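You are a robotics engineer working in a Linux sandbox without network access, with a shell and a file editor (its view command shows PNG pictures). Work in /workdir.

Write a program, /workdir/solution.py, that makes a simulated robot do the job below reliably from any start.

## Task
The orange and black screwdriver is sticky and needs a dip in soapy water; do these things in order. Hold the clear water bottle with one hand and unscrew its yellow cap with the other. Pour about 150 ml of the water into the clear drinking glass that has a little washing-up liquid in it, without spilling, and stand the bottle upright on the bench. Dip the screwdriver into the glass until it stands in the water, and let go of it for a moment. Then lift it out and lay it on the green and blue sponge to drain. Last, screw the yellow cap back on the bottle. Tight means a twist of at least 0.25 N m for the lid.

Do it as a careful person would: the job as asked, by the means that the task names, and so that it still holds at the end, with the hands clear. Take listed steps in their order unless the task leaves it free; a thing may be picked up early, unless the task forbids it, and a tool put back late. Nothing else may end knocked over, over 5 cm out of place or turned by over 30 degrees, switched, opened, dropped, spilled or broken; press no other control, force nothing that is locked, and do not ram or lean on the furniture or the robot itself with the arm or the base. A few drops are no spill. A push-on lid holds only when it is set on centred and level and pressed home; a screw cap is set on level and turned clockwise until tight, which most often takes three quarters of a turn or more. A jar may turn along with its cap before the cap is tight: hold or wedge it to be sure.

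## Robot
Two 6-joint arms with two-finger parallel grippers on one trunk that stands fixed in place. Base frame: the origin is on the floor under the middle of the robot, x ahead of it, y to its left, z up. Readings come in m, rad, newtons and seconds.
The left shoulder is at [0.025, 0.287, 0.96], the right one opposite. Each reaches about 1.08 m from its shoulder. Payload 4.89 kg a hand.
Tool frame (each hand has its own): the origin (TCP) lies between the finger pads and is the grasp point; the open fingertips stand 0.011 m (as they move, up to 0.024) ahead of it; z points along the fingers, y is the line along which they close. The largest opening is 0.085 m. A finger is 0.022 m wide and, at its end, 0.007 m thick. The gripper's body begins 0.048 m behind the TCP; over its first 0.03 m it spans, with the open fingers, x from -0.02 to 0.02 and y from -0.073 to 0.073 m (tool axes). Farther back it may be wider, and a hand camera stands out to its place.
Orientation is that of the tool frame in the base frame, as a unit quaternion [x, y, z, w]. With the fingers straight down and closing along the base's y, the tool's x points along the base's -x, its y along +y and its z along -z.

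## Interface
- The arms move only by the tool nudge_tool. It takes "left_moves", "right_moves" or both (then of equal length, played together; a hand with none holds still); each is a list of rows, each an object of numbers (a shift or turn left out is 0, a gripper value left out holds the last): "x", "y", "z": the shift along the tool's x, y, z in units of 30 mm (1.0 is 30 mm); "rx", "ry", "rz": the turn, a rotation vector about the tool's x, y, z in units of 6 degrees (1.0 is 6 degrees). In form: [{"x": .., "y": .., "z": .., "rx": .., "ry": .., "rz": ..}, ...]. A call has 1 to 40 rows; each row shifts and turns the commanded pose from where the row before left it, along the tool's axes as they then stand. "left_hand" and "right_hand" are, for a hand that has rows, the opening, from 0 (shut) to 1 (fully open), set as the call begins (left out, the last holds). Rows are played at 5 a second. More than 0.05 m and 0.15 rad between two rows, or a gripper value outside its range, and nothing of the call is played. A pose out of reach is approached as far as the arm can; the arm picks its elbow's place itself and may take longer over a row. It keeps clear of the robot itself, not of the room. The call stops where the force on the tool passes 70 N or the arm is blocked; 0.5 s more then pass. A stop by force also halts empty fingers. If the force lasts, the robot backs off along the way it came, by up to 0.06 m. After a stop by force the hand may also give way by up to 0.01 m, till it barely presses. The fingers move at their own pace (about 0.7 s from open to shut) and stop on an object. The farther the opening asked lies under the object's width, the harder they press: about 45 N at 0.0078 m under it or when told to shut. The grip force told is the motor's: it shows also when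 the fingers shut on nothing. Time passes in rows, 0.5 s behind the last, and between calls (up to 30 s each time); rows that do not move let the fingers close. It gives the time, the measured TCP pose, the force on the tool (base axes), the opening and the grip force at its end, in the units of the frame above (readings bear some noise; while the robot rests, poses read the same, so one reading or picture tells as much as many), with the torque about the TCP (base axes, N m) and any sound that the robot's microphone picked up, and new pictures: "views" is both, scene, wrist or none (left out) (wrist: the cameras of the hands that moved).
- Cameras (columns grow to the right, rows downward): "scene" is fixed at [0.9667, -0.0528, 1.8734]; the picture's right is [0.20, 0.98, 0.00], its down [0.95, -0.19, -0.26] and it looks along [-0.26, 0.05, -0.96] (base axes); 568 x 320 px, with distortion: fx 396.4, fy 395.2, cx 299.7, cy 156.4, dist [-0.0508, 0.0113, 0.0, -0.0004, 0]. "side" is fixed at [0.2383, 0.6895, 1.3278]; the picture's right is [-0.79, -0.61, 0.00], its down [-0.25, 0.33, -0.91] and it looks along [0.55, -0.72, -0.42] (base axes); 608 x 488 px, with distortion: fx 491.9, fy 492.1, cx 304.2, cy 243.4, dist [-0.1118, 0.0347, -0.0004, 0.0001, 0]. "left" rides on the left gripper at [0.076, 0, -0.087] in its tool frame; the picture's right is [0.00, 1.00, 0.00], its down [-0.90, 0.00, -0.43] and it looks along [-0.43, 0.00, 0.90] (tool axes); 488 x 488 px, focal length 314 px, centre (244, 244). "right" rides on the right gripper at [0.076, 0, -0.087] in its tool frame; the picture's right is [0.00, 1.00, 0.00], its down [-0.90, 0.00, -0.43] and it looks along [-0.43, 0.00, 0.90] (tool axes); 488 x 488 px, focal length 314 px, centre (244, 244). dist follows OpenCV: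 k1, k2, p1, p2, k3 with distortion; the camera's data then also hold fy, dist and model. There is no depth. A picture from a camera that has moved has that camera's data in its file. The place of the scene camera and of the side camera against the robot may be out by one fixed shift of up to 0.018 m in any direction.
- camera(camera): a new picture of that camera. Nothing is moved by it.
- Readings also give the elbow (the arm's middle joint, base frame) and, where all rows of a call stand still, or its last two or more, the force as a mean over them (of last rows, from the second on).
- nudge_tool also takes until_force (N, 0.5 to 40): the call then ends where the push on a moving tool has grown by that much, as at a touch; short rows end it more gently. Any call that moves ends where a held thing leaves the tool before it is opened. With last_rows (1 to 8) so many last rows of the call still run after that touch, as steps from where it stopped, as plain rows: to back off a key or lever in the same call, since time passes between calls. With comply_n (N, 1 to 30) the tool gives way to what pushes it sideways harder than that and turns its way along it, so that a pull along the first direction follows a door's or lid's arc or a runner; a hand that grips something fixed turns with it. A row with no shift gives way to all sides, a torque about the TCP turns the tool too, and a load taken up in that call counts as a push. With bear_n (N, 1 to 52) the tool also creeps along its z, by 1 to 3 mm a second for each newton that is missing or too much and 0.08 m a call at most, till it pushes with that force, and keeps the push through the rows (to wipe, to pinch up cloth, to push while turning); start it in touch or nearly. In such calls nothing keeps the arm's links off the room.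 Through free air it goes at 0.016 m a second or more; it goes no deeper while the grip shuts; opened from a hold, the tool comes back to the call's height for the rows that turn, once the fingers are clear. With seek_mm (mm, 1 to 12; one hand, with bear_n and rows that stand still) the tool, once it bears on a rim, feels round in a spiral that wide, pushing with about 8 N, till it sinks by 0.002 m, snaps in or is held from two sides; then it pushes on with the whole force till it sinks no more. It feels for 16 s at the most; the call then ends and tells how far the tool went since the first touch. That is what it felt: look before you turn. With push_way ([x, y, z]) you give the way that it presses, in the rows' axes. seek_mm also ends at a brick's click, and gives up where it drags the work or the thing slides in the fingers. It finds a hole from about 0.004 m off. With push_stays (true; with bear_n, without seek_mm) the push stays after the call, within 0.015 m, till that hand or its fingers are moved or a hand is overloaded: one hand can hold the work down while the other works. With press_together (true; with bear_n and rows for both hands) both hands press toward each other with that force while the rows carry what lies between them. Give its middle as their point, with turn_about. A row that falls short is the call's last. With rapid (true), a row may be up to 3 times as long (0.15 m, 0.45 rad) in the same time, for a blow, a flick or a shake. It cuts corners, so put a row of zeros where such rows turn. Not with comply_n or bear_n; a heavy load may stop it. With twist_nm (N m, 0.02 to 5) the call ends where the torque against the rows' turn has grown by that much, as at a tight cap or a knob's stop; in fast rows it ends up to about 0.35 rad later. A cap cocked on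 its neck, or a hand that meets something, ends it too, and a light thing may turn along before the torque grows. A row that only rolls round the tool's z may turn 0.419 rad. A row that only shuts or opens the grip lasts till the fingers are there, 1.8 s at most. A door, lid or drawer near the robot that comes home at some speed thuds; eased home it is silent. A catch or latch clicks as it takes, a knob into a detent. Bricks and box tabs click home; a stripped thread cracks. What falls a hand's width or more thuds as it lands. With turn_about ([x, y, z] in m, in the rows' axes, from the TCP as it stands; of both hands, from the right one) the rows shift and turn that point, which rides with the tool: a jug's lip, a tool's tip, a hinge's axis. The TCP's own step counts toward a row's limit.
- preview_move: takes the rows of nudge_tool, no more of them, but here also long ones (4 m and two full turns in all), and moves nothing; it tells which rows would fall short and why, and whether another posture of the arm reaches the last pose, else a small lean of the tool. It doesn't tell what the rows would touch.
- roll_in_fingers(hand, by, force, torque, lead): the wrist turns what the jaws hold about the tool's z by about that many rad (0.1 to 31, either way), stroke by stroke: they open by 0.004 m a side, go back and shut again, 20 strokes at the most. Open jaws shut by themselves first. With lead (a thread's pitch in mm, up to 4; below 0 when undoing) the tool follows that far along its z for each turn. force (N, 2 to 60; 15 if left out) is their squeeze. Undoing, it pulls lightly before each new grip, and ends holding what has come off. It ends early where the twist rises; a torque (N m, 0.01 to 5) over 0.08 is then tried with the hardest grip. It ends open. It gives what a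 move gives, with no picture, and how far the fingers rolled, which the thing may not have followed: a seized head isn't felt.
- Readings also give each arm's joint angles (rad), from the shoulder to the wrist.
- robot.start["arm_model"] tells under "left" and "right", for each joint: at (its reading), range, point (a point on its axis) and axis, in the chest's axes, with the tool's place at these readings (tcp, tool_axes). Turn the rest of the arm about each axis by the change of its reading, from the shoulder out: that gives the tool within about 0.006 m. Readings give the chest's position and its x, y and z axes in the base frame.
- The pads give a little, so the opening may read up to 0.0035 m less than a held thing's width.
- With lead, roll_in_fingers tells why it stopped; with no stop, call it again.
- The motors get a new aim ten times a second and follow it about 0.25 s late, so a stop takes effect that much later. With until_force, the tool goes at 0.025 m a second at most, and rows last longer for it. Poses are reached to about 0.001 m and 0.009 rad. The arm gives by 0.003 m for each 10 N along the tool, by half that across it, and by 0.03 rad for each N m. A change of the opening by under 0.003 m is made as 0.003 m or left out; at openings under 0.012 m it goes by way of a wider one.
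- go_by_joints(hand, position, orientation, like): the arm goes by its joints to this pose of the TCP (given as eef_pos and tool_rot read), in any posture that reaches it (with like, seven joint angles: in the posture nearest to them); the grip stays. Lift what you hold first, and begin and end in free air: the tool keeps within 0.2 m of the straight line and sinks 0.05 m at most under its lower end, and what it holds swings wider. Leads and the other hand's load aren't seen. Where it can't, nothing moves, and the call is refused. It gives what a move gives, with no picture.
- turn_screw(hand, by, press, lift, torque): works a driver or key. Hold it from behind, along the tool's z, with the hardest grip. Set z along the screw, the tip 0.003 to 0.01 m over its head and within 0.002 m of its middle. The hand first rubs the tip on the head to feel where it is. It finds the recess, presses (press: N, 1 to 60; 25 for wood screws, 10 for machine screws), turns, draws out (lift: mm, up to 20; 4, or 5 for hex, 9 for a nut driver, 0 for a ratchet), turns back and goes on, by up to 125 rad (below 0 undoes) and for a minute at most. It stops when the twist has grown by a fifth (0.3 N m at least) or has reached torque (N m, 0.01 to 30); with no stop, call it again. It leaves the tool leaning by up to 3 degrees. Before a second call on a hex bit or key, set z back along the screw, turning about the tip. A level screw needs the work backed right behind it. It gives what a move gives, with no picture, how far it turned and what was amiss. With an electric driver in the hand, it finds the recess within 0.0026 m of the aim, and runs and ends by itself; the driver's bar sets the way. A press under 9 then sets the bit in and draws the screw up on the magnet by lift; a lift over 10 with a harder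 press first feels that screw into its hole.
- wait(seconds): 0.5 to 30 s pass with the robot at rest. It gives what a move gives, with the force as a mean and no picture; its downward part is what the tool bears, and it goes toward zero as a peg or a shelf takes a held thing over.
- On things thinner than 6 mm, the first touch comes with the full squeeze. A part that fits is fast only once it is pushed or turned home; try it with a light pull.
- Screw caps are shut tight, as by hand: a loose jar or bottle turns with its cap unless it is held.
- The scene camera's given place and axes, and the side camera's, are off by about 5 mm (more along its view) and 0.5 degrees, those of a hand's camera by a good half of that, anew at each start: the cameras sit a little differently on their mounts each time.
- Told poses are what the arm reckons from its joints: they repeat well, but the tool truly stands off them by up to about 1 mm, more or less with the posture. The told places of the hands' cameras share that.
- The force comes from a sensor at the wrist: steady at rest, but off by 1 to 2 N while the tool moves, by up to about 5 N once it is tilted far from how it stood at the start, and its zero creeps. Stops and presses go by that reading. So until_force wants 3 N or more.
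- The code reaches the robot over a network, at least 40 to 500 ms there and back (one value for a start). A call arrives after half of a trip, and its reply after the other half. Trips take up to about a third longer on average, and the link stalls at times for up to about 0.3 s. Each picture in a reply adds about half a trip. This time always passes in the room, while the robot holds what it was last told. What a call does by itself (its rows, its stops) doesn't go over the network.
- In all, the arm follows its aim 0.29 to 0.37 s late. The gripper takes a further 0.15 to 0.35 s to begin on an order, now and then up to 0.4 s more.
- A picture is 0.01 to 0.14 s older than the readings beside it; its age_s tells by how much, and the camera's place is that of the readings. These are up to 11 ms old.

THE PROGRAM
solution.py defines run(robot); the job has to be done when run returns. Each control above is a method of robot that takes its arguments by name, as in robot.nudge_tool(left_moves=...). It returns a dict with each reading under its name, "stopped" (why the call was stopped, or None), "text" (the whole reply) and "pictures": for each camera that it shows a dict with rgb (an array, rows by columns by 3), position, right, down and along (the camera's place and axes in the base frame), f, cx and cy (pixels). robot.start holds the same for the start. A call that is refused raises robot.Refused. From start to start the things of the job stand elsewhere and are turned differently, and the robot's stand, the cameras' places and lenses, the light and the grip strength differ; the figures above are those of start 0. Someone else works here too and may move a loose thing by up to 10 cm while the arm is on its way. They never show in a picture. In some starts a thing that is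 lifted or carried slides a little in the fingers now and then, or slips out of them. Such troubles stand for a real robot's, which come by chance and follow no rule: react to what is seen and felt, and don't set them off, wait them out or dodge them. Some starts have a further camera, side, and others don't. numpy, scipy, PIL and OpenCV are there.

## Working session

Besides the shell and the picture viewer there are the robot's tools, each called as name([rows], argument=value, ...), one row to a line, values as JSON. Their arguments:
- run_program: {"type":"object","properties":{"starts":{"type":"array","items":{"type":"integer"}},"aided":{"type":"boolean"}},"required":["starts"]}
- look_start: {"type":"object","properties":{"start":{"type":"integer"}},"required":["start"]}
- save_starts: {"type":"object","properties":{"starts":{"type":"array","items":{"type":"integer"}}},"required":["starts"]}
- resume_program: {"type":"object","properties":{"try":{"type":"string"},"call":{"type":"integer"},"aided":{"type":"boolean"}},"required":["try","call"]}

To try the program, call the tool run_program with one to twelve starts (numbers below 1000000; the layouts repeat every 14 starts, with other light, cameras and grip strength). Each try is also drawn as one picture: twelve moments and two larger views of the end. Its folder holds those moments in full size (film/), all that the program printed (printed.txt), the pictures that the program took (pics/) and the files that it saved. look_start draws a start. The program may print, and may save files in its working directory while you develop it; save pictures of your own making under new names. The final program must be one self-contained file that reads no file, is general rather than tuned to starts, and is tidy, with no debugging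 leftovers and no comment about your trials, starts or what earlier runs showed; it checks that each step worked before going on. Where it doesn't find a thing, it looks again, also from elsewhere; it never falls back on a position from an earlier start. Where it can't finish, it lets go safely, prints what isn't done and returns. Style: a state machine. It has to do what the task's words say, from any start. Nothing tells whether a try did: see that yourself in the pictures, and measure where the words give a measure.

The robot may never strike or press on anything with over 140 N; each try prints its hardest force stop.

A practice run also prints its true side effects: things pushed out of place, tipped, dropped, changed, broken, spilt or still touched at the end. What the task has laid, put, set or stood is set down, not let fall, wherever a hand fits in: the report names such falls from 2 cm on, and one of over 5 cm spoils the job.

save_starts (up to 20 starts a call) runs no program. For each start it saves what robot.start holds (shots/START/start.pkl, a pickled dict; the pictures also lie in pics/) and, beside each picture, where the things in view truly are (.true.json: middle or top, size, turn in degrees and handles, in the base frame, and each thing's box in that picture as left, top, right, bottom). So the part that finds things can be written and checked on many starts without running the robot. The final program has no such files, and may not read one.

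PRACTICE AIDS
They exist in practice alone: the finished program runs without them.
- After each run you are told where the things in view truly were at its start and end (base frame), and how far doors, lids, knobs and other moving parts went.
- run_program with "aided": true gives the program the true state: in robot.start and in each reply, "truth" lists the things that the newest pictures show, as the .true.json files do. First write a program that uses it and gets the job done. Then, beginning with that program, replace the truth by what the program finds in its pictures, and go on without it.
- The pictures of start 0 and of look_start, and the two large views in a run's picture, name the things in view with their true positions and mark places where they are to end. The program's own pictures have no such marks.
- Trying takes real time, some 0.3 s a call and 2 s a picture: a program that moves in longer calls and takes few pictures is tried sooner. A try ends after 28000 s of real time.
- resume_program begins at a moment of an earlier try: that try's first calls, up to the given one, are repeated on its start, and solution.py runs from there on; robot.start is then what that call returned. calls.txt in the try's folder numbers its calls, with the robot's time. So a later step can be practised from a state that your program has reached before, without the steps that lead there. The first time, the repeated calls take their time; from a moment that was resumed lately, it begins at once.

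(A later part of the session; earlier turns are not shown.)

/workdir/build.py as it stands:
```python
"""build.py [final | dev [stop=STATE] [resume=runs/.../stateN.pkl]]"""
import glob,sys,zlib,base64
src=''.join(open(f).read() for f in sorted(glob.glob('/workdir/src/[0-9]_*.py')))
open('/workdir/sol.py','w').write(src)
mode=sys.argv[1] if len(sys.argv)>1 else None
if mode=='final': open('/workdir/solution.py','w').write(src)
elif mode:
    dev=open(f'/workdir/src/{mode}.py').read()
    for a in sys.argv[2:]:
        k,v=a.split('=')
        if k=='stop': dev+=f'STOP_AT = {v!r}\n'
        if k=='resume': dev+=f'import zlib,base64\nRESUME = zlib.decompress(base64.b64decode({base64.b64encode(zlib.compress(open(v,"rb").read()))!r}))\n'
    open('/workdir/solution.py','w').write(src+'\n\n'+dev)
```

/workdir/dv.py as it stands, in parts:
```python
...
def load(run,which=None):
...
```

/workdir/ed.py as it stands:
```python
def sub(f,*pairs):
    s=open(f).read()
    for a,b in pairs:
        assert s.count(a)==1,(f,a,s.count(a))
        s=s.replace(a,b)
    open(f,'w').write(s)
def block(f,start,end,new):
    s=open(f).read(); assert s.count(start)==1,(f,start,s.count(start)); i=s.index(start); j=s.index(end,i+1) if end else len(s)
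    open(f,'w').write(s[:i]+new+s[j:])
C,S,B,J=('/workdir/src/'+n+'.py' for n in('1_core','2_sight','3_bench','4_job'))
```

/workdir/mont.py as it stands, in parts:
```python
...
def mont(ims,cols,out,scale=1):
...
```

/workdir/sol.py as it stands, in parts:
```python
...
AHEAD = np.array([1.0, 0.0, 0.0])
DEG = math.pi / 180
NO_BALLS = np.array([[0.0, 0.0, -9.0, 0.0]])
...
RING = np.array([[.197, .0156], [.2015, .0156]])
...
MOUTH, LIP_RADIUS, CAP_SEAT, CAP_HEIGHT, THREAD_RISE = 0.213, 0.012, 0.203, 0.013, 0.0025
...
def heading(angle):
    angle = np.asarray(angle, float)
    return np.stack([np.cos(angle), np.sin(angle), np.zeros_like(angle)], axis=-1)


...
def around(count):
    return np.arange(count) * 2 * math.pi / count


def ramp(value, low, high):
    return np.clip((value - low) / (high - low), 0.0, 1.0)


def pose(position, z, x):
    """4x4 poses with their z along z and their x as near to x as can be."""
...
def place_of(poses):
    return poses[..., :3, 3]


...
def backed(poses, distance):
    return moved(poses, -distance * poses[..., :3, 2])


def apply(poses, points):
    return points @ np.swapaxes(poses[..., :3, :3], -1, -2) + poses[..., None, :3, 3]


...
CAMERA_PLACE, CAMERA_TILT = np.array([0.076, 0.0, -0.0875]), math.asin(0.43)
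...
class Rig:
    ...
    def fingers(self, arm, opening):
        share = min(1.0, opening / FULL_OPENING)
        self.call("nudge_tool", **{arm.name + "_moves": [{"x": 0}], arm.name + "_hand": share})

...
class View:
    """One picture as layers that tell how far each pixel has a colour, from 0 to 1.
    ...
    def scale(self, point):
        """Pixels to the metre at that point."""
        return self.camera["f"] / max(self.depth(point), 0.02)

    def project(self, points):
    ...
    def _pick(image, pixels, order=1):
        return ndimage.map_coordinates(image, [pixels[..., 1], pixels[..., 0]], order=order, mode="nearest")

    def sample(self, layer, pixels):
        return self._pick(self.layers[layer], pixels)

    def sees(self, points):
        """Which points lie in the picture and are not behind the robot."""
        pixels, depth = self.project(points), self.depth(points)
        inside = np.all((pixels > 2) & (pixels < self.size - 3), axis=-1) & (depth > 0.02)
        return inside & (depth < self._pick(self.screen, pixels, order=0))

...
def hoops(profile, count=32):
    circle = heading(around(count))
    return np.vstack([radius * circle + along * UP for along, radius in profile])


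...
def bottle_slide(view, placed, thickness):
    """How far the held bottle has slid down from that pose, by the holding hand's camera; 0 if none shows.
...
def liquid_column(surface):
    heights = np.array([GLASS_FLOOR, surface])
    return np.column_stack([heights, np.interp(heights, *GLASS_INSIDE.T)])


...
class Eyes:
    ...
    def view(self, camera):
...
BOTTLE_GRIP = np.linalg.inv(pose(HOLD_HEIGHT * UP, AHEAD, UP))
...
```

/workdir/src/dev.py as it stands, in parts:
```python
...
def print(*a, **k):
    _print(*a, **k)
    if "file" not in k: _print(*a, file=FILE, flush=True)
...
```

```bash
cd /workdir && cat > t_slide.py <<'EOF'
from corpus import *
import zlib,json
def fat(d):
    v=copy.copy(d['view']); v.layers={'yellow':np.frombuffer(zlib.decompress(v.layers),np.uint8).reshape(488,488)/np.float32(255)}
    v.screen=np.frombuffer(zlib.decompress(v.screen),np.float16).reshape(488,488).astype(np.float32); return v
def corpus(own):
    for k in (0,1):
        for d in pickle.load(open(f'v/slide{k}.pkl','rb')):
            if d['own']==own: yield d,fat(d)
MOUNT=pose(CAMERA_PLACE, np.array([-math.sin(CAMERA_TILT), 0.0, math.cos(CAMERA_TILT)]), -AHEAD)
def raw(f,tint=None):
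    c=json.load(open(f[:-3]+'json')); P=pose(*(np.array(c[k]) for k in("position","along","right")))
    return View(dict(c,rgb=cv2.imread(f)[...,::-1].copy()),P,tint,NO_BALLS),P
def tool_of(P):
    m=pose(CAMERA_PLACE, np.array([-math.sin(CAMERA_TILT), 0.0, math.cos(CAMERA_TILT)]), np.array([0,1.,0])); return P@np.linalg.inv(m)
def bad221(n=60):
    D='runs/034_start221/pics/'; tl=raw(D+'003_left.png')[0].tint; tr=raw(D+'011_right.png')[0].tint
    fs=sorted(glob.glob(D+'*_left.png'),key=lambda f:int(f.split('/')[-1].split('_')[0]))
    for f in [f for f in fs if int(f.split('/')[-1].split('_')[0])>=55][:n]:
        v,P=raw(f,tl); k=int(f.split('/')[-1].split('_')[0]); g=glob.glob(D+f'{k+1:03d}_right.png')
        yield f,v,tool_of(P),(raw(g[0],tr)[0] if g else None)
def true_slide(d):
    if d['true'] is None: return None
    N=d['tool']@d['grip']; return float((place_of(N)+0.1065*N[:3,2]-d['true'])@N[:3,2])
EOF
cat > t_slide2.py <<'EOF'
from t_slide import *
def blob(view, placed, thickness):
    slides = np.linspace(-0.045, 0.075, 41)
    rings = view.project(apply(backed(placed, slides[:, None]), hoops(RING[:1])))
    middle, bottoms, half_widths = rings[..., 0].mean(), rings[..., 1].max(axis=1), np.ptp(rings[..., 0], axis=1) / 2
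    yellow = ndimage.binary_opening(view.layers["yellow"][:view.size[1] * 2 // 3] > 0.7, np.ones((5, 3)))
    labels, _ = ndimage.label(cv2.morphologyEx(yellow.astype(np.uint8), cv2.MORPH_CLOSE, np.ones((1, 15))))
    out=[]
    for label in np.unique(labels[:, round(middle)])[1:]:
        rows, columns = np.nonzero(labels == label)
        slide, half_width = (np.interp(np.percentile(rows, 99), bottoms, values) for values in (slides, half_widths))
        sides = np.array([middle - columns.min(), columns.max() - middle]) / half_width
        height = len(rows) / (np.ptp(columns) + 1) * RING[0, 1] / half_width
        out.append((round(slide*1000),sides.round(2),round(height/thickness,2),rows.min()))
    return out
n=0
for d,v in corpus(True):
    N=d['tool']@d['grip']; t=true_slide(d); nominal=place_of(d['grip']-BOTTLE_GRIP)[0]; n+=1
    c=blob(v,N,np.ptp(RING[:,0])+d['capped']*CAP_HEIGHT)
    ok=[x for x in c if x[1].min()>0.4 and x[1].max()<1.6 and x[2]<2.5]
    if (ok and (t is None or abs(ok[0][0]-t*1000)>4 or len(ok)>1)) or (t is not None and t-nominal>0.012 and (not ok or abs(t)>0.005)): print(d['run'],d['i'],d['capped'],'true',t and round(t*1000),'held',round(nominal*1000),ok or c)
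print(n)
for f,v,T,w in bad221(40): print(f[-13:],blob(v,T@BOTTLE_GRIP,0.0045)[:2])
EOF
python3 t_slide2.py 2>&1 | sed 's/array//g; s/np.int64//g; s/np.float64//g' | cut -c1-170 | head -90
```

```text
020_start116 65 False true 0 held 0 [(50, ([0.49, 0.52]), (0.78), (180))]
021_start111 14 False true 1 held -1 [(58, ([0.71, 0.68]), (1.21), (193))]
021_start120 14 False true 16 held 0 [(13, ([1.14, 0.94]), (1.33), (24))]
021_start120 15 False true 21 held 0 [(21, ([1.08, 1.04]), (1.24), (57))]
021_start120 17 False true 22 held 0 [(21, ([1.04, 1.03]), (1.2), (57))]
021_start120 19 False true 21 held 0 [(21, ([1.06, 1.03]), (1.14), (57))]
021_start120 21 False true 21 held 0 [(21, ([1.04, 1.03]), (1.16), (58))]
021_start120 23 False true 21 held 0 [(21, ([1.03, 1.03]), (1.19), (58))]
021_start120 25 False true 21 held 0 [(21, ([1.04, 1.03]), (1.2), (58))]
021_start120 27 False true 27 held 0 [(31, ([1.17, 1.15]), (1.2), (97))]
021_start120 29 False true 27 held 0 [(31, ([1.17, 1.15]), (1.21), (96))]
021_start120 31 False true 27 held 0 [(31, ([1.15, 1.15]), (1.15), (97))]
021_start120 33 False true 27 held 0 [(31, ([1.19, 1.15]), (1.13), (96))]
021_start120 35 False true 27 held 0 [(31, ([1.21, 1.15]), (1.17), (97))]
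021_start120 37 False true 27 held 0 [(29, ([1.07, 1.11]), (1.22), (94))]
021_start120 39 False true 28 held 0 [(29, ([1.14, 1.07]), (1.21), (93))]
021_start120 42 False true 23 held 0 [(23, ([0.71, 0.72]), (0.73), (70))]
023_start120 13 False true 1 held 0 [(51, ([0.51, 0.45]), (0.8), (184))]
023_start135 66 False true 0 held -1 [(54, ([0.81, 0.55]), (1.39), (196))]
023_start139 15 False true 0 held -1 [(62, ([1.42, 0.51]), (1.61), (200))]
023_start139 45 False true 1 held -1 [(63, ([1.12, 0.53]), (1.94), (201))]
025_start148 13 False true 0 held 0 [(47, ([0.7 , 0.43]), (0.59), (189))]
025_start150 18 False true 0 held 0 [(62, ([0.58, 0.44]), (1.52), (202))]
027_start154 8 True true 0 held 0 [(52, ([0.44, 0.77]), (0.2), (190))]
027_start156 13 False true 0 held -1 [(53, ([0.7 , 0.49]), (1.1), (192))]
028_start164 61 False true 0 held 1 [(59, ([0.42, 1.11]), (0.94), (200))]
028_start170 13 False true 25 held -1 [(25, ([0.97, 0.85]), (1.12), (69)), (55, ([0.67, 0.57]), (0.72), (191))]
020_start109 14 False true 25 held 1 [(26, ([0.97, 0.85]), (1.17), (80))]
020_start109 16 False true 24 held 1 [(25, ([1.1 , 0.69]), (1.19), (72))]
020_start109 18 False true 24 held 1 [(25, ([0.92, 0.54]), (0.96), (73))]
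020_start109 20 False true 24 held 1 [(25, ([0.92, 0.54]), (0.94), (73))]
020_start109 30 False true 5 held -21 [(6, ([1.  , 0.82]), (1.14), (86))]
020_start109 32 False true 5 held -21 [(6, ([1.  , 0.82]), (1.14), (86))]
020_start109 36 False true 5 held -21 [(6, ([1.  , 0.82]), (1.14), (86))]
020_start111 14 False true 0 held -1 [(58, ([0.72, 0.66]), (1.41), (189))]
020_start111 42 False true 3 held 3 [(60, ([0.68, 0.6 ]), (1.39), (188))]
021_start121 62 False true 0 held 0 [(56, ([0.88, 0.47]), (1.26), (181))]
021_start127 58 False true 23 held 0 [(19, ([0.95, 1.08]), (1.32), (14))]
027_start151 13 False true 25 held 0 [(24, ([0.9 , 0.85]), (1.04), (47))]
027_start161 8 True true 23 held 0 [(16, ([1.33, 1.19]), (0.7), (0)), (27, ([1.16, 1.1 ]), (0.39), (62))]
027_start161 9 True true 8 held -16 [(0, ([1.32, 1.16]), (0.68), (0)), (10, ([1.19, 1.08]), (0.38), (62))]
028_start167 18 False true 0 held 0 [(62, ([1.11, 0.47]), (1.85), (200))]
028_start167 19 False true 0 held 0 [(63, ([0.45, 1.05]), (1.71), (194))]
028_start167 46 False true 1 held 0 [(62, ([1.11, 0.47]), (1.85), (200))]
1236
/055_left.png [(49, ([1.09, 1.2 ]), (1.29), (151))]
/061_left.png [(38, ([0.4 , 0.08]), (0.36), (147)), (45, ([1.07, 0.84]), (1.27), (151))]
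/067_left.png [(45, ([1.08, 0.84]), (1.53), (146))]
/074_left.png [(45, ([1.08, 0.84]), (1.46), (146))]
/081_left.png [(45, ([1.08, 0.84]), (1.46), (146))]
/088_left.png [(38, ([0.45, 0.11]), (0.39), (146)), (45, ([1.08, 0.84]), (1.29), (151))]
/095_left.png [(38, ([0.42, 0.13]), (0.42), (146)), (45, ([1.08, 0.84]), (1.24), (151))]
/102_left.png [(38, ([0.38, 0.11]), (0.43), (146)), (45, ([1.08, 0.84]), (1.24), (150))]
/109_left.png [(38, ([0.38, 0.13]), (0.39), (146)), (45, ([1.08, 0.84]), (1.25), (150))]
/116_left.png [(38, ([0.42, 0.13]), (0.42), (146)), (45, ([1.08, 0.84]), (1.25), (151))]
/122_left.png [(38, ([0.4 , 0.13]), (0.4), (146)), (45, ([1.08, 0.84]), (1.24), (151))]
/129_left.png [(38, ([0.4 , 0.13]), (0.39), (146)), (45, ([1.08, 0.84]), (1.25), (150))]
/136_left.png [(38, ([0.4 , 0.11]), (0.42), (146)), (45, ([1.08, 0.82]), (1.24), (150))]
/143_left.png [(38, ([0.35, 0.13]), (0.39), (146)), (45, ([1.08, 0.84]), (1.22), (152))]
/149_left.png [(38, ([0.35, 0.11]), (0.39), (146)), (45, ([1.08, 0.82]), (1.25), (150))]
/156_left.png [(36, ([0.45, 0.26]), (0.49), (135)), (45, ([1.26, 1.05]), (1.44), (145))]
/162_left.png [(36, ([0.45, 0.26]), (0.49), (135)), (45, ([1.26, 1.05]), (1.41), (145))]
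/169_left.png [(36, ([0.43, 0.26]), (0.51), (135)), (45, ([1.26, 1.07]), (1.51), (142))]
/176_left.png [(45, ([1.24, 1.07]), (1.78), (136))]
/181_left.png [(45, ([1.24, 1.03]), (1.35), (144)), (56, ([0.23, 0.03]), (0.55), (219))]
/187_left.png [(36, ([0.18, 0.03]), (0.32), (138)), (45, ([1.22, 0.8 ]), (1.41), (144))]
/194_left.png [(45, ([1.23, 1.05]), (1.34), (144))]
/200_left.png [(45, ([1.23, 1.07]), (1.36), (144))]
/207_left.png [(45, ([1.24, 1.07]), (1.38), (143))]
/213_left.png [(45, ([1.24, 1.07]), (1.36), (143))]
/219_left.png [(45, ([1.24, 1.07]), (1.38), (143))]
/226_left.png [(45, ([1.24, 1.07]), (1.36), (143))]
/232_left.png [(45, ([1.22, 1.07]), (1.35), (143))]
/239_left.png [(45, ([1.22, 1.07]), (1.34), (143))]
/245_left.png [(45, ([1.22, 1.07]), (1.35), (143))]
/252_left.png [(45, ([1.23, 1.07]), (1.34), (143))]
/258_left.png [(45, ([1.22, 1.07]), (1.34), (143))]
/265_left.png [(45, ([1.22, 1.07]), (1.35), (143))]
/271_left.png [(45, ([1.22, 1.07]), (1.36), (143))]
/277_left.png [(45, ([1.22, 1.07]), (1.36), (143))]
/284_left.png [(48, ([1.31, 1.15]), (1.46), (149))]
/290_left.png [(48, ([1.29, 1.15]), (1.44), (150))]
/296_left.png [(48, ([1.29, 1.15]), (1.48), (150))]
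/303_left.png [(48, ([1.29, 1.15]), (1.47), (149))]
/309_left.png [(48, ([1.29, 1.15]), (1.46), (150))]
```

```bash
cd /workdir && cat > t_slide3.py <<'EOF'
from t_slide import *
def shows(view, placed, tol=0.006, thr=0.5):
    ring = apply(placed, hoops(RING.mean(axis=0, keepdims=True)))
    seen = ring[view.sees(ring)]
    if len(seen) < 16: return np.nan
    yellow = ndimage.maximum_filter(view.layers["yellow"], 2 * round(tol * view.scale(seen[0])) + 1)
    return np.mean(View._pick(yellow, view.project(seen)) > thr)
R=[];N=[]
for d,v in corpus(False):
    P=d['tool']@d['grip']; tilt=math.acos(min(1,P[2,2]))/DEG
    if tilt<20: continue
    t=true_slide(d)
    R.append([shows(v,P),shows(v,backed(P,-0.025)),shows(v,backed(P,-0.045)),shows(v,P,0.004),shows(v,backed(P,-0.025),0.004),t or 0,tilt]); N.append((d['run'],d['i']))
R=np.array(R); pickle.dump((R,N),open('v/r.pkl','wb'))
print(len(R),'unseen',np.isnan(R[:,0]).sum())
ok=np.abs(R[:,5])<0.008
for k in range(5): print(k,np.nanpercentile(R[ok,k],[0,0.5,1,2,5,25,50,75,90,95,99]).round(2))
for i in np.argsort(R[:,0])[:22]: print(N[i],R[i].round(3))
print([round(float(shows(w,T@BOTTLE_GRIP)),2) for f,v,T,w in bad221(24) if w])
lo=[]
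for f in sorted(glob.glob('runs/02[0-8]_*/views.pkl')):
    for m in pickle.load(open(f,'rb')):
        lo+=[(round(o-l[2],4),round(l[2],4)) for P,o,l in m['arms'] if l and l[0]=='bottle']
print(sorted(set(lo))[:8],sorted(set(lo))[-3:])
EOF
python3 t_slide3.py 2>&1 | cut -c1-200
```

```text
912 unseen 1
0 [0.   0.08 0.34 0.53 0.75 0.94 1.   1.   1.   1.   1.  ]
1 [0.   0.   0.   0.   0.   0.   0.25 0.41 0.5  0.53 0.56]
2 [0.   0.   0.   0.   0.   0.   0.   0.22 0.25 0.28 0.34]
3 [0.   0.06 0.2  0.43 0.59 0.84 0.97 1.   1.   1.   1.  ]
4 [0.   0.   0.   0.   0.   0.   0.1  0.28 0.31 0.38 0.44]
('021_start120', 16) [ 0.     0.       nan  0.     0.     0.021 37.252]
('025_start149', 19) [ 0.       nan    nan  0.       nan  0.015 43.023]
('027_start152', 19) [ 0.       nan    nan  0.       nan  0.    37.009]
('027_start154', 19) [ 0.       nan    nan  0.       nan  0.    37.307]
('027_start160', 17) [ 0.       nan    nan  0.       nan -0.001 37.315]
('027_start161', 19) [ 0.       nan    nan  0.       nan  0.    37.255]
('021_start120', 40) [ 0.     0.     0.     0.     0.     0.028 81.235]
('021_start120', 38) [ 0.     0.     0.     0.     0.     0.027 81.214]
('021_start120', 36) [ 0.     0.     0.     0.     0.     0.027 80.514]
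('028_start166', 19) [ 0.       nan    nan  0.       nan  0.002 37.129]
('021_start120', 34) [ 0.     0.     0.     0.     0.     0.027 80.463]
('021_start120', 32) [ 0.     0.     0.     0.     0.     0.027 78.878]
('021_start120', 28) [ 0.     0.     0.     0.     0.     0.027 75.405]
('021_start120', 26) [ 0.     0.     0.     0.     0.     0.021 73.908]
('021_start120', 24) [ 0.     0.     0.     0.     0.     0.021 72.197]
('021_start120', 22) [ 0.     0.     0.     0.     0.     0.021 70.298]
('021_start120', 20) [ 0.     0.     0.     0.     0.     0.021 67.077]
('021_start120', 18) [ 0.     0.     0.     0.     0.     0.022 62.006]
('021_start120', 30) [ 0.     0.     0.     0.     0.     0.027 77.562]
('027_start155', 19) [ 0.214    nan    nan  0.179    nan  0.    37.062]
('028_start165', 37) [ 0.219  0.031  0.     0.156  0.     0.008 80.306]
('023_start109', 39) [ 0.312  0.094  0.     0.219  0.031  0.007 78.464]
[0.0, 0.28, 0.34, 0.19, 0.25, 0.19, 0.12, 0.16, 0.12, 0.25, 0.28, 0.25, 0.22, 0.0, 0.03, 0.0, 0.0, 0.0, 0.0, 0.0]
[(-0.0021, 0.06), (-0.002, 0.0596), (-0.0016, 0.0596), (-0.0013, 0.0593), (-0.0012, 0.0592), (-0.0011, 0.0591), (-0.0011, 0.0592), (-0.0011, 0.0596)] [(0.0005, 0.0595), (0.0005, 0.0596), (0.0006, 0.05
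```

```bash
cd /workdir && cat > t_slide4.py <<'EOF'
from t_slide import *
R,N=pickle.load(open('v/r.pkl','rb'))
bad={N[i]:R[i] for i in range(len(R)) if R[i,0]<0.65 and abs(R[i,5])<0.012}
ims=[]
for d,v in corpus(False):
    k=(d['run'],d['i'])
    if k in bad:
        P=d['tool']@d['grip']; ring=apply(P,hoops(RING.mean(axis=0,keepdims=True))); s=v.sees(ring); px=v.project(ring)
        print(k,bad[k][[0,5,6]].round(3),s.sum(),px.mean(0).round())
        im=cv2.imread(d['file'])
        for p,q in zip(px,s): cv2.circle(im,tuple(int(x) for x in p),1,(0,255,0) if q else (255,0,0),-1)
        c=px.mean(0).round().astype(int); im=cv2.copyMakeBorder(im,200,200,200,200,0)[c[1]+130:c[1]+270,c[0]+130:c[0]+270]; ims.append(im)
mont(ims,8,'v/m.png',1.2)
EOF
python3 t_slide4.py
```

```text
('020_start118', 15) [ 0.469  0.011 37.411] 32 [175. 433.]
('023_start120', 17) [ 0.531  0.    37.074] 32 [318. 461.]
('023_start137', 17) [ 0.571  0.    37.017] 21 [280. 473.]
('027_start152', 19) [ 0.     0.    37.009] 29 [278. 463.]
('027_start154', 19) [ 0.     0.    37.307] 32 [328. 453.]
('027_start160', 17) [ 0.    -0.001 37.315] 30 [176. 462.]
('028_start162', 17) [ 0.531 -0.    37.449] 32 [316. 458.]
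('028_start166', 19) [ 0.     0.002 37.129] 21 [286. 474.]
('028_start168', 19) [ 0.538 -0.    37.258] 26 [322. 466.]
('020_start119', 18) [ 0.625  0.005 61.884] 32 [224. 364.]
('020_start119', 22) [ 0.625  0.005 69.8  ] 32 [225. 355.]
('023_start109', 31) [ 0.344  0.007 77.363] 32 [263. 340.]
('023_start109', 33) [ 0.344  0.007 77.654] 32 [263. 341.]
('023_start109', 35) [ 0.344  0.007 78.11 ] 32 [263. 339.]
('023_start109', 37) [ 0.344  0.007 77.883] 32 [262. 340.]
('023_start109', 39) [ 0.312  0.007 78.464] 32 [263. 340.]
('023_start138', 19) [ 0.368  0.001 37.468] 19 [291. 479.]
('027_start155', 19) [ 0.214  0.    37.062] 28 [165. 463.]
('027_start161', 19) [ 0.     0.    37.255] 19 [205. 477.]
('028_start165', 31) [ 0.406  0.006 77.256] 32 [256. 347.]
('028_start165', 33) [ 0.312  0.008 78.979] 32 [256. 345.]
('028_start165', 35) [ 0.344  0.007 79.612] 32 [256. 344.]
('028_start165', 37) [ 0.219  0.008 80.306] 32 [257. 341.]
('028_start165', 39) [ 0.344  0.008 80.368] 32 [257. 342.]
('028_start169', 19) [ 0.348 -0.001 37.181] 23 [172. 471.]
```

View /workdir/v/m.png

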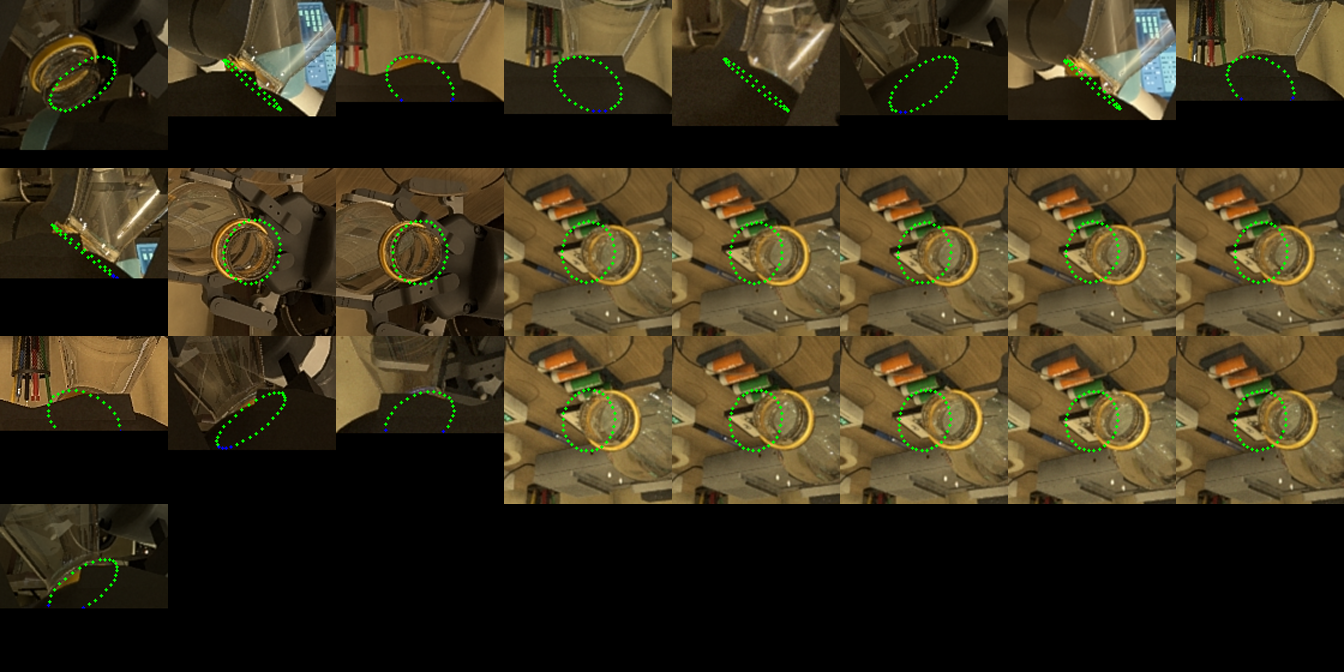

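```bash
cd /workdir && python3 - <<'EOF'
from ed import *
block(S,"def bottle_slide(","def liquid_column(",'''def bottle_slide(view, placed, thickness):
    """How far the held bottle has slid down from that pose, by the holding hand's camera; 0 if none shows.

    A slide brings the yellow band round the neck into the picture from above, centred like the fingers.
    Lower down, where things on the bench show behind it, the band has to be seen whole.
    """
    slides = np.linspace(-0.045, 0.06, 36)
    rings = view.project(apply(backed(placed, slides[:, None]), hoops(RING[:1])))
    middle, bottoms, half_widths = rings[..., 0].mean(), rings[..., 1].max(axis=1), np.ptp(rings[..., 0], axis=1) / 2
    yellow = ndimage.binary_opening(view.layers["yellow"] > 0.7, np.ones((5, 3)))
    labels, _ = ndimage.label(cv2.morphologyEx(yellow.astype(np.uint8), cv2.MORPH_CLOSE, np.ones((1, 15))))
    for label in np.unique(labels[:, round(middle)])[1:]:
        rows, columns = np.nonzero(labels == label)
        bottom = np.percentile(rows, 99)
        half_width, depth = np.interp(bottom, bottoms, half_widths), bottom / view.size[1]
        sides = np.array([middle - columns.min(), columns.max() - middle]) / half_width
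        height = len(rows) / (np.ptp(columns) + 1) * RING[0, 1] / half_width
        whole = 0.5 + 0.25 * ramp(depth, 0.3, 0.36)
        if depth < 0.44 and sides.min() > whole and sides.max() < 1.45 and height < 2.0 * thickness:
            return np.interp(bottom, bottoms, slides)
    return 0.0


def ring_astray(view, placed, leeway=0.016):
    """Whether a hand's camera sees the place where that pose has the bottle's ring, but no ring near it."""
    ring = apply(placed, hoops(RING.mean(axis=0, keepdims=True)))
    pixels = view.project(ring)
    if not view.sees(ring).all() or pixels[:, 1].max() > 0.85 * view.size[1]:  # the hand hides the lowest rows
        return False
    offsets = np.linspace(0, leeway, 9)[:, None, None, None] * heading(around(32))[:, None, :2] * view.scale(ring[0])
    yellow = np.max([view.sample("yellow", pixels + offsets + [0, row]) for row in (-2, 0, 2)], axis=0)
    return (yellow > 0.5).mean(axis=-1).max() < 0.4


''')
EOF
python3 build.py && cat > t_slide5.py <<'EOF'
from t_slide import *
def score(view, placed, leeway=0.016):
    ring = apply(placed, hoops(RING.mean(axis=0, keepdims=True)))
    pixels = view.project(ring)
    if not view.sees(ring).all() or pixels[:, 1].max() > 0.85 * view.size[1]: return np.nan
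    offsets = np.linspace(0, leeway, 9)[:, None, None, None] * heading(around(32))[:, None, :2] * view.scale(ring[0])
    yellow = np.max([view.sample("yellow", pixels + offsets + [0, row]) for row in (-2, 0, 2)], axis=0)
    return (yellow > 0.5).mean(axis=-1).max()
R=[];N=[]
for d,v in corpus(False):
    P=d['tool']@d['grip']; tilt=math.acos(min(1,P[2,2]))/DEG
    if tilt<20: continue
    R.append([score(v,P),score(v,backed(P,-0.025)),score(v,backed(P,-0.045)),true_slide(d) or 0,tilt]); N.append((d['run'],d['i']))
R=np.array(R); ok=np.abs(R[:,3])<0.012
print(len(R),'hidden',np.isnan(R[:,0]).sum(),'hidden past 45deg',np.isnan(R[R[:,4]>45,0]).sum())
for k in range(3): print(k,np.nanpercentile(R[ok,k],[0,0.5,1,2,5,25,50,75,90,95,99]).round(2))
print([(N[i],R[i].round(2).tolist()) for i in np.argsort(np.where(ok,R[:,0],9))[:6]])
print([round(float(score(w,T@BOTTLE_GRIP)),2) for f,v,T,w in bad221(18) if w])
print([round(float(bottle_slide(v,T@BOTTLE_GRIP,0.0045))*1000) for f,v,T,w in bad221(60)])
for d,v in corpus(True):
    N=d['tool']@d['grip']; t=true_slide(d); s=bottle_slide(v,N,np.ptp(RING[:,0])+d['capped']*CAP_HEIGHT)
    if t is not None and abs(s-t)>0.009 or t is None and s: print(d['run'],d['i'],round(s*1000),t and round(t*1000))
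import collections; c=collections.Counter()
for f in sorted(glob.glob('runs/02[0-8]_*/log.txt')):
    ml=[float(l.split()[3]) for l in open(f) if l.startswith('   level')]
    c[next((i for i,x in enumerate(ml) if x>3),None)]+=1
print(c)
EOF
python3 t_slide5.py | cut -c1-600
```

```text
912 hidden 72 hidden past 45deg 0
0 [0.44 0.5  0.53 0.56 0.56 0.62 0.72 0.88 0.94 0.97 1.  ]
1 [0.   0.   0.   0.   0.   0.   0.25 0.41 0.44 0.47 0.56]
2 [0.   0.   0.   0.   0.   0.   0.   0.16 0.25 0.28 0.34]
[(('027_start154', 23), [0.44, 0.0, 0.0, 0.0, 67.28]), (('027_start154', 21), [0.47, 0.0, 0.0, 0.0, 62.01]), (('027_start154', 27), [0.47, 0.0, 0.0, 0.0, 72.19]), (('028_start167', 24), [0.47, 0.06, 0.0, -0.0, 67.35]), (('027_start154', 25), [0.5, 0.0, 0.0, 0.0, 70.11]), (('028_start167', 26), [0.5, 0.12, 0.0, -0.0, 69.91])]
[nan, 0.28, 0.25, 0.22, 0.28, 0.31, 0.25, 0.22, 0.22, 0.25, 0.19, 0.19, 0.12, 0.16, 0.16, 0.16]
[49, 45, 45, 45, 45, 45, 45, 45, 45, 45, 45, 45, 45, 45, 45, 45, 45, 45, 45, 45, 45, 45, 45, 45, 45, 45, 45, 45, 45, 45, 45, 45, 45, 45, 45, 48, 48, 48, 48, 48, 48, 48, 51, 52, 52, 52, 52, 52, 52, 52, 52, 52, 52, 52, 52, 52, 52, 52, 52, 52]
020_start118 16 0 11
028_start166 42 0 9
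025_start149 20 0 16
025_start149 22 0 16
025_start149 24 0 16
025_start149 26 0 16
025_start149 28 0 16
025_start149 30 0 16
025_start149 32 0 16
025_start149 34 0 16
025_start149 36 0 16
025_start149 38 0 16
025_start149 40 0 15
025_start149 42 0 16
025_start149 44 0 16
028_start171 42 0 10
Counter({5: 25, 7: 18, 6: 17, 4: 11, None: 3})
```

```bash
cd /workdir && cat > t_slide6.py <<'EOF'
from t_slide import *
def score(view, placed, leeway, size):
    ring = apply(placed, hoops(RING.mean(axis=0, keepdims=True)))
    pixels = view.project(ring)
    if not view.sees(ring).all() or pixels[:, 1].max() > 0.85 * view.size[1]: return np.nan
    offsets = np.linspace(0, leeway, 9)[:, None, None, None] * heading(around(32))[:, None, :2] * view.scale(ring[0])
    yellow = View._pick(ndimage.maximum_filter(view.layers["yellow"], size), pixels + offsets)
    return (yellow > 0.5).mean(axis=-1).max()
S=[(0.014,7),(0.012,9),(0.012,11),(0.010,13),(0.008,15)]
R=[]
for d,v in corpus(False):
    P=d['tool']@d['grip']; tilt=math.acos(min(1,P[2,2]))/DEG
    if tilt<20 or abs(true_slide(d) or 0)>0.012: continue
    R.append([[score(v,Q,*s) for Q in (P,backed(P,-0.025),backed(P,-0.045))] for s in S])
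R=np.array(R); B=np.array([[score(w,T@BOTTLE_GRIP,*s) for s in S] for f,v,T,w in bad221(18) if w])
for k,s in enumerate(S): print(s,'ok',np.nanpercentile(R[:,k,0],[0,0.5,2,10]).round(2),'25mm',np.nanpercentile(R[:,k,1],[75,90,99]).round(2),'45mm',np.nanpercentile(R[:,k,2],[90,99,100]).round(2),'221',B[1:5,k].round(2))
EOF
python3 t_slide6.py
```

```text
(0.014, 7) ok [0.62 0.69 0.72 0.78] 25mm [0.59 0.72 0.88] 45mm [0.31 0.41 0.5 ] 221 [0.31 0.41 0.31 0.34]
(0.012, 9) ok [0.59 0.69 0.75 0.81] 25mm [0.62 0.78 0.91] 45mm [0.26 0.38 0.47] 221 [0.28 0.31 0.31 0.31]
(0.012, 11) ok [0.62 0.69 0.78 0.84] 25mm [0.75 0.88 0.97] 45mm [0.31 0.44 0.53] 221 [0.34 0.38 0.34 0.41]
(0.01, 13) ok [0.56 0.66 0.81 0.91] 25mm [0.67 0.81 0.94] 45mm [0.28 0.41 0.5 ] 221 [0.31 0.34 0.31 0.41]
(0.008, 15) ok [0.47 0.62 0.81 0.94] 25mm [0.59 0.69 0.9 ] 45mm [0.28 0.36 0.44] 221 [0.31 0.31 0.31 0.34]
```

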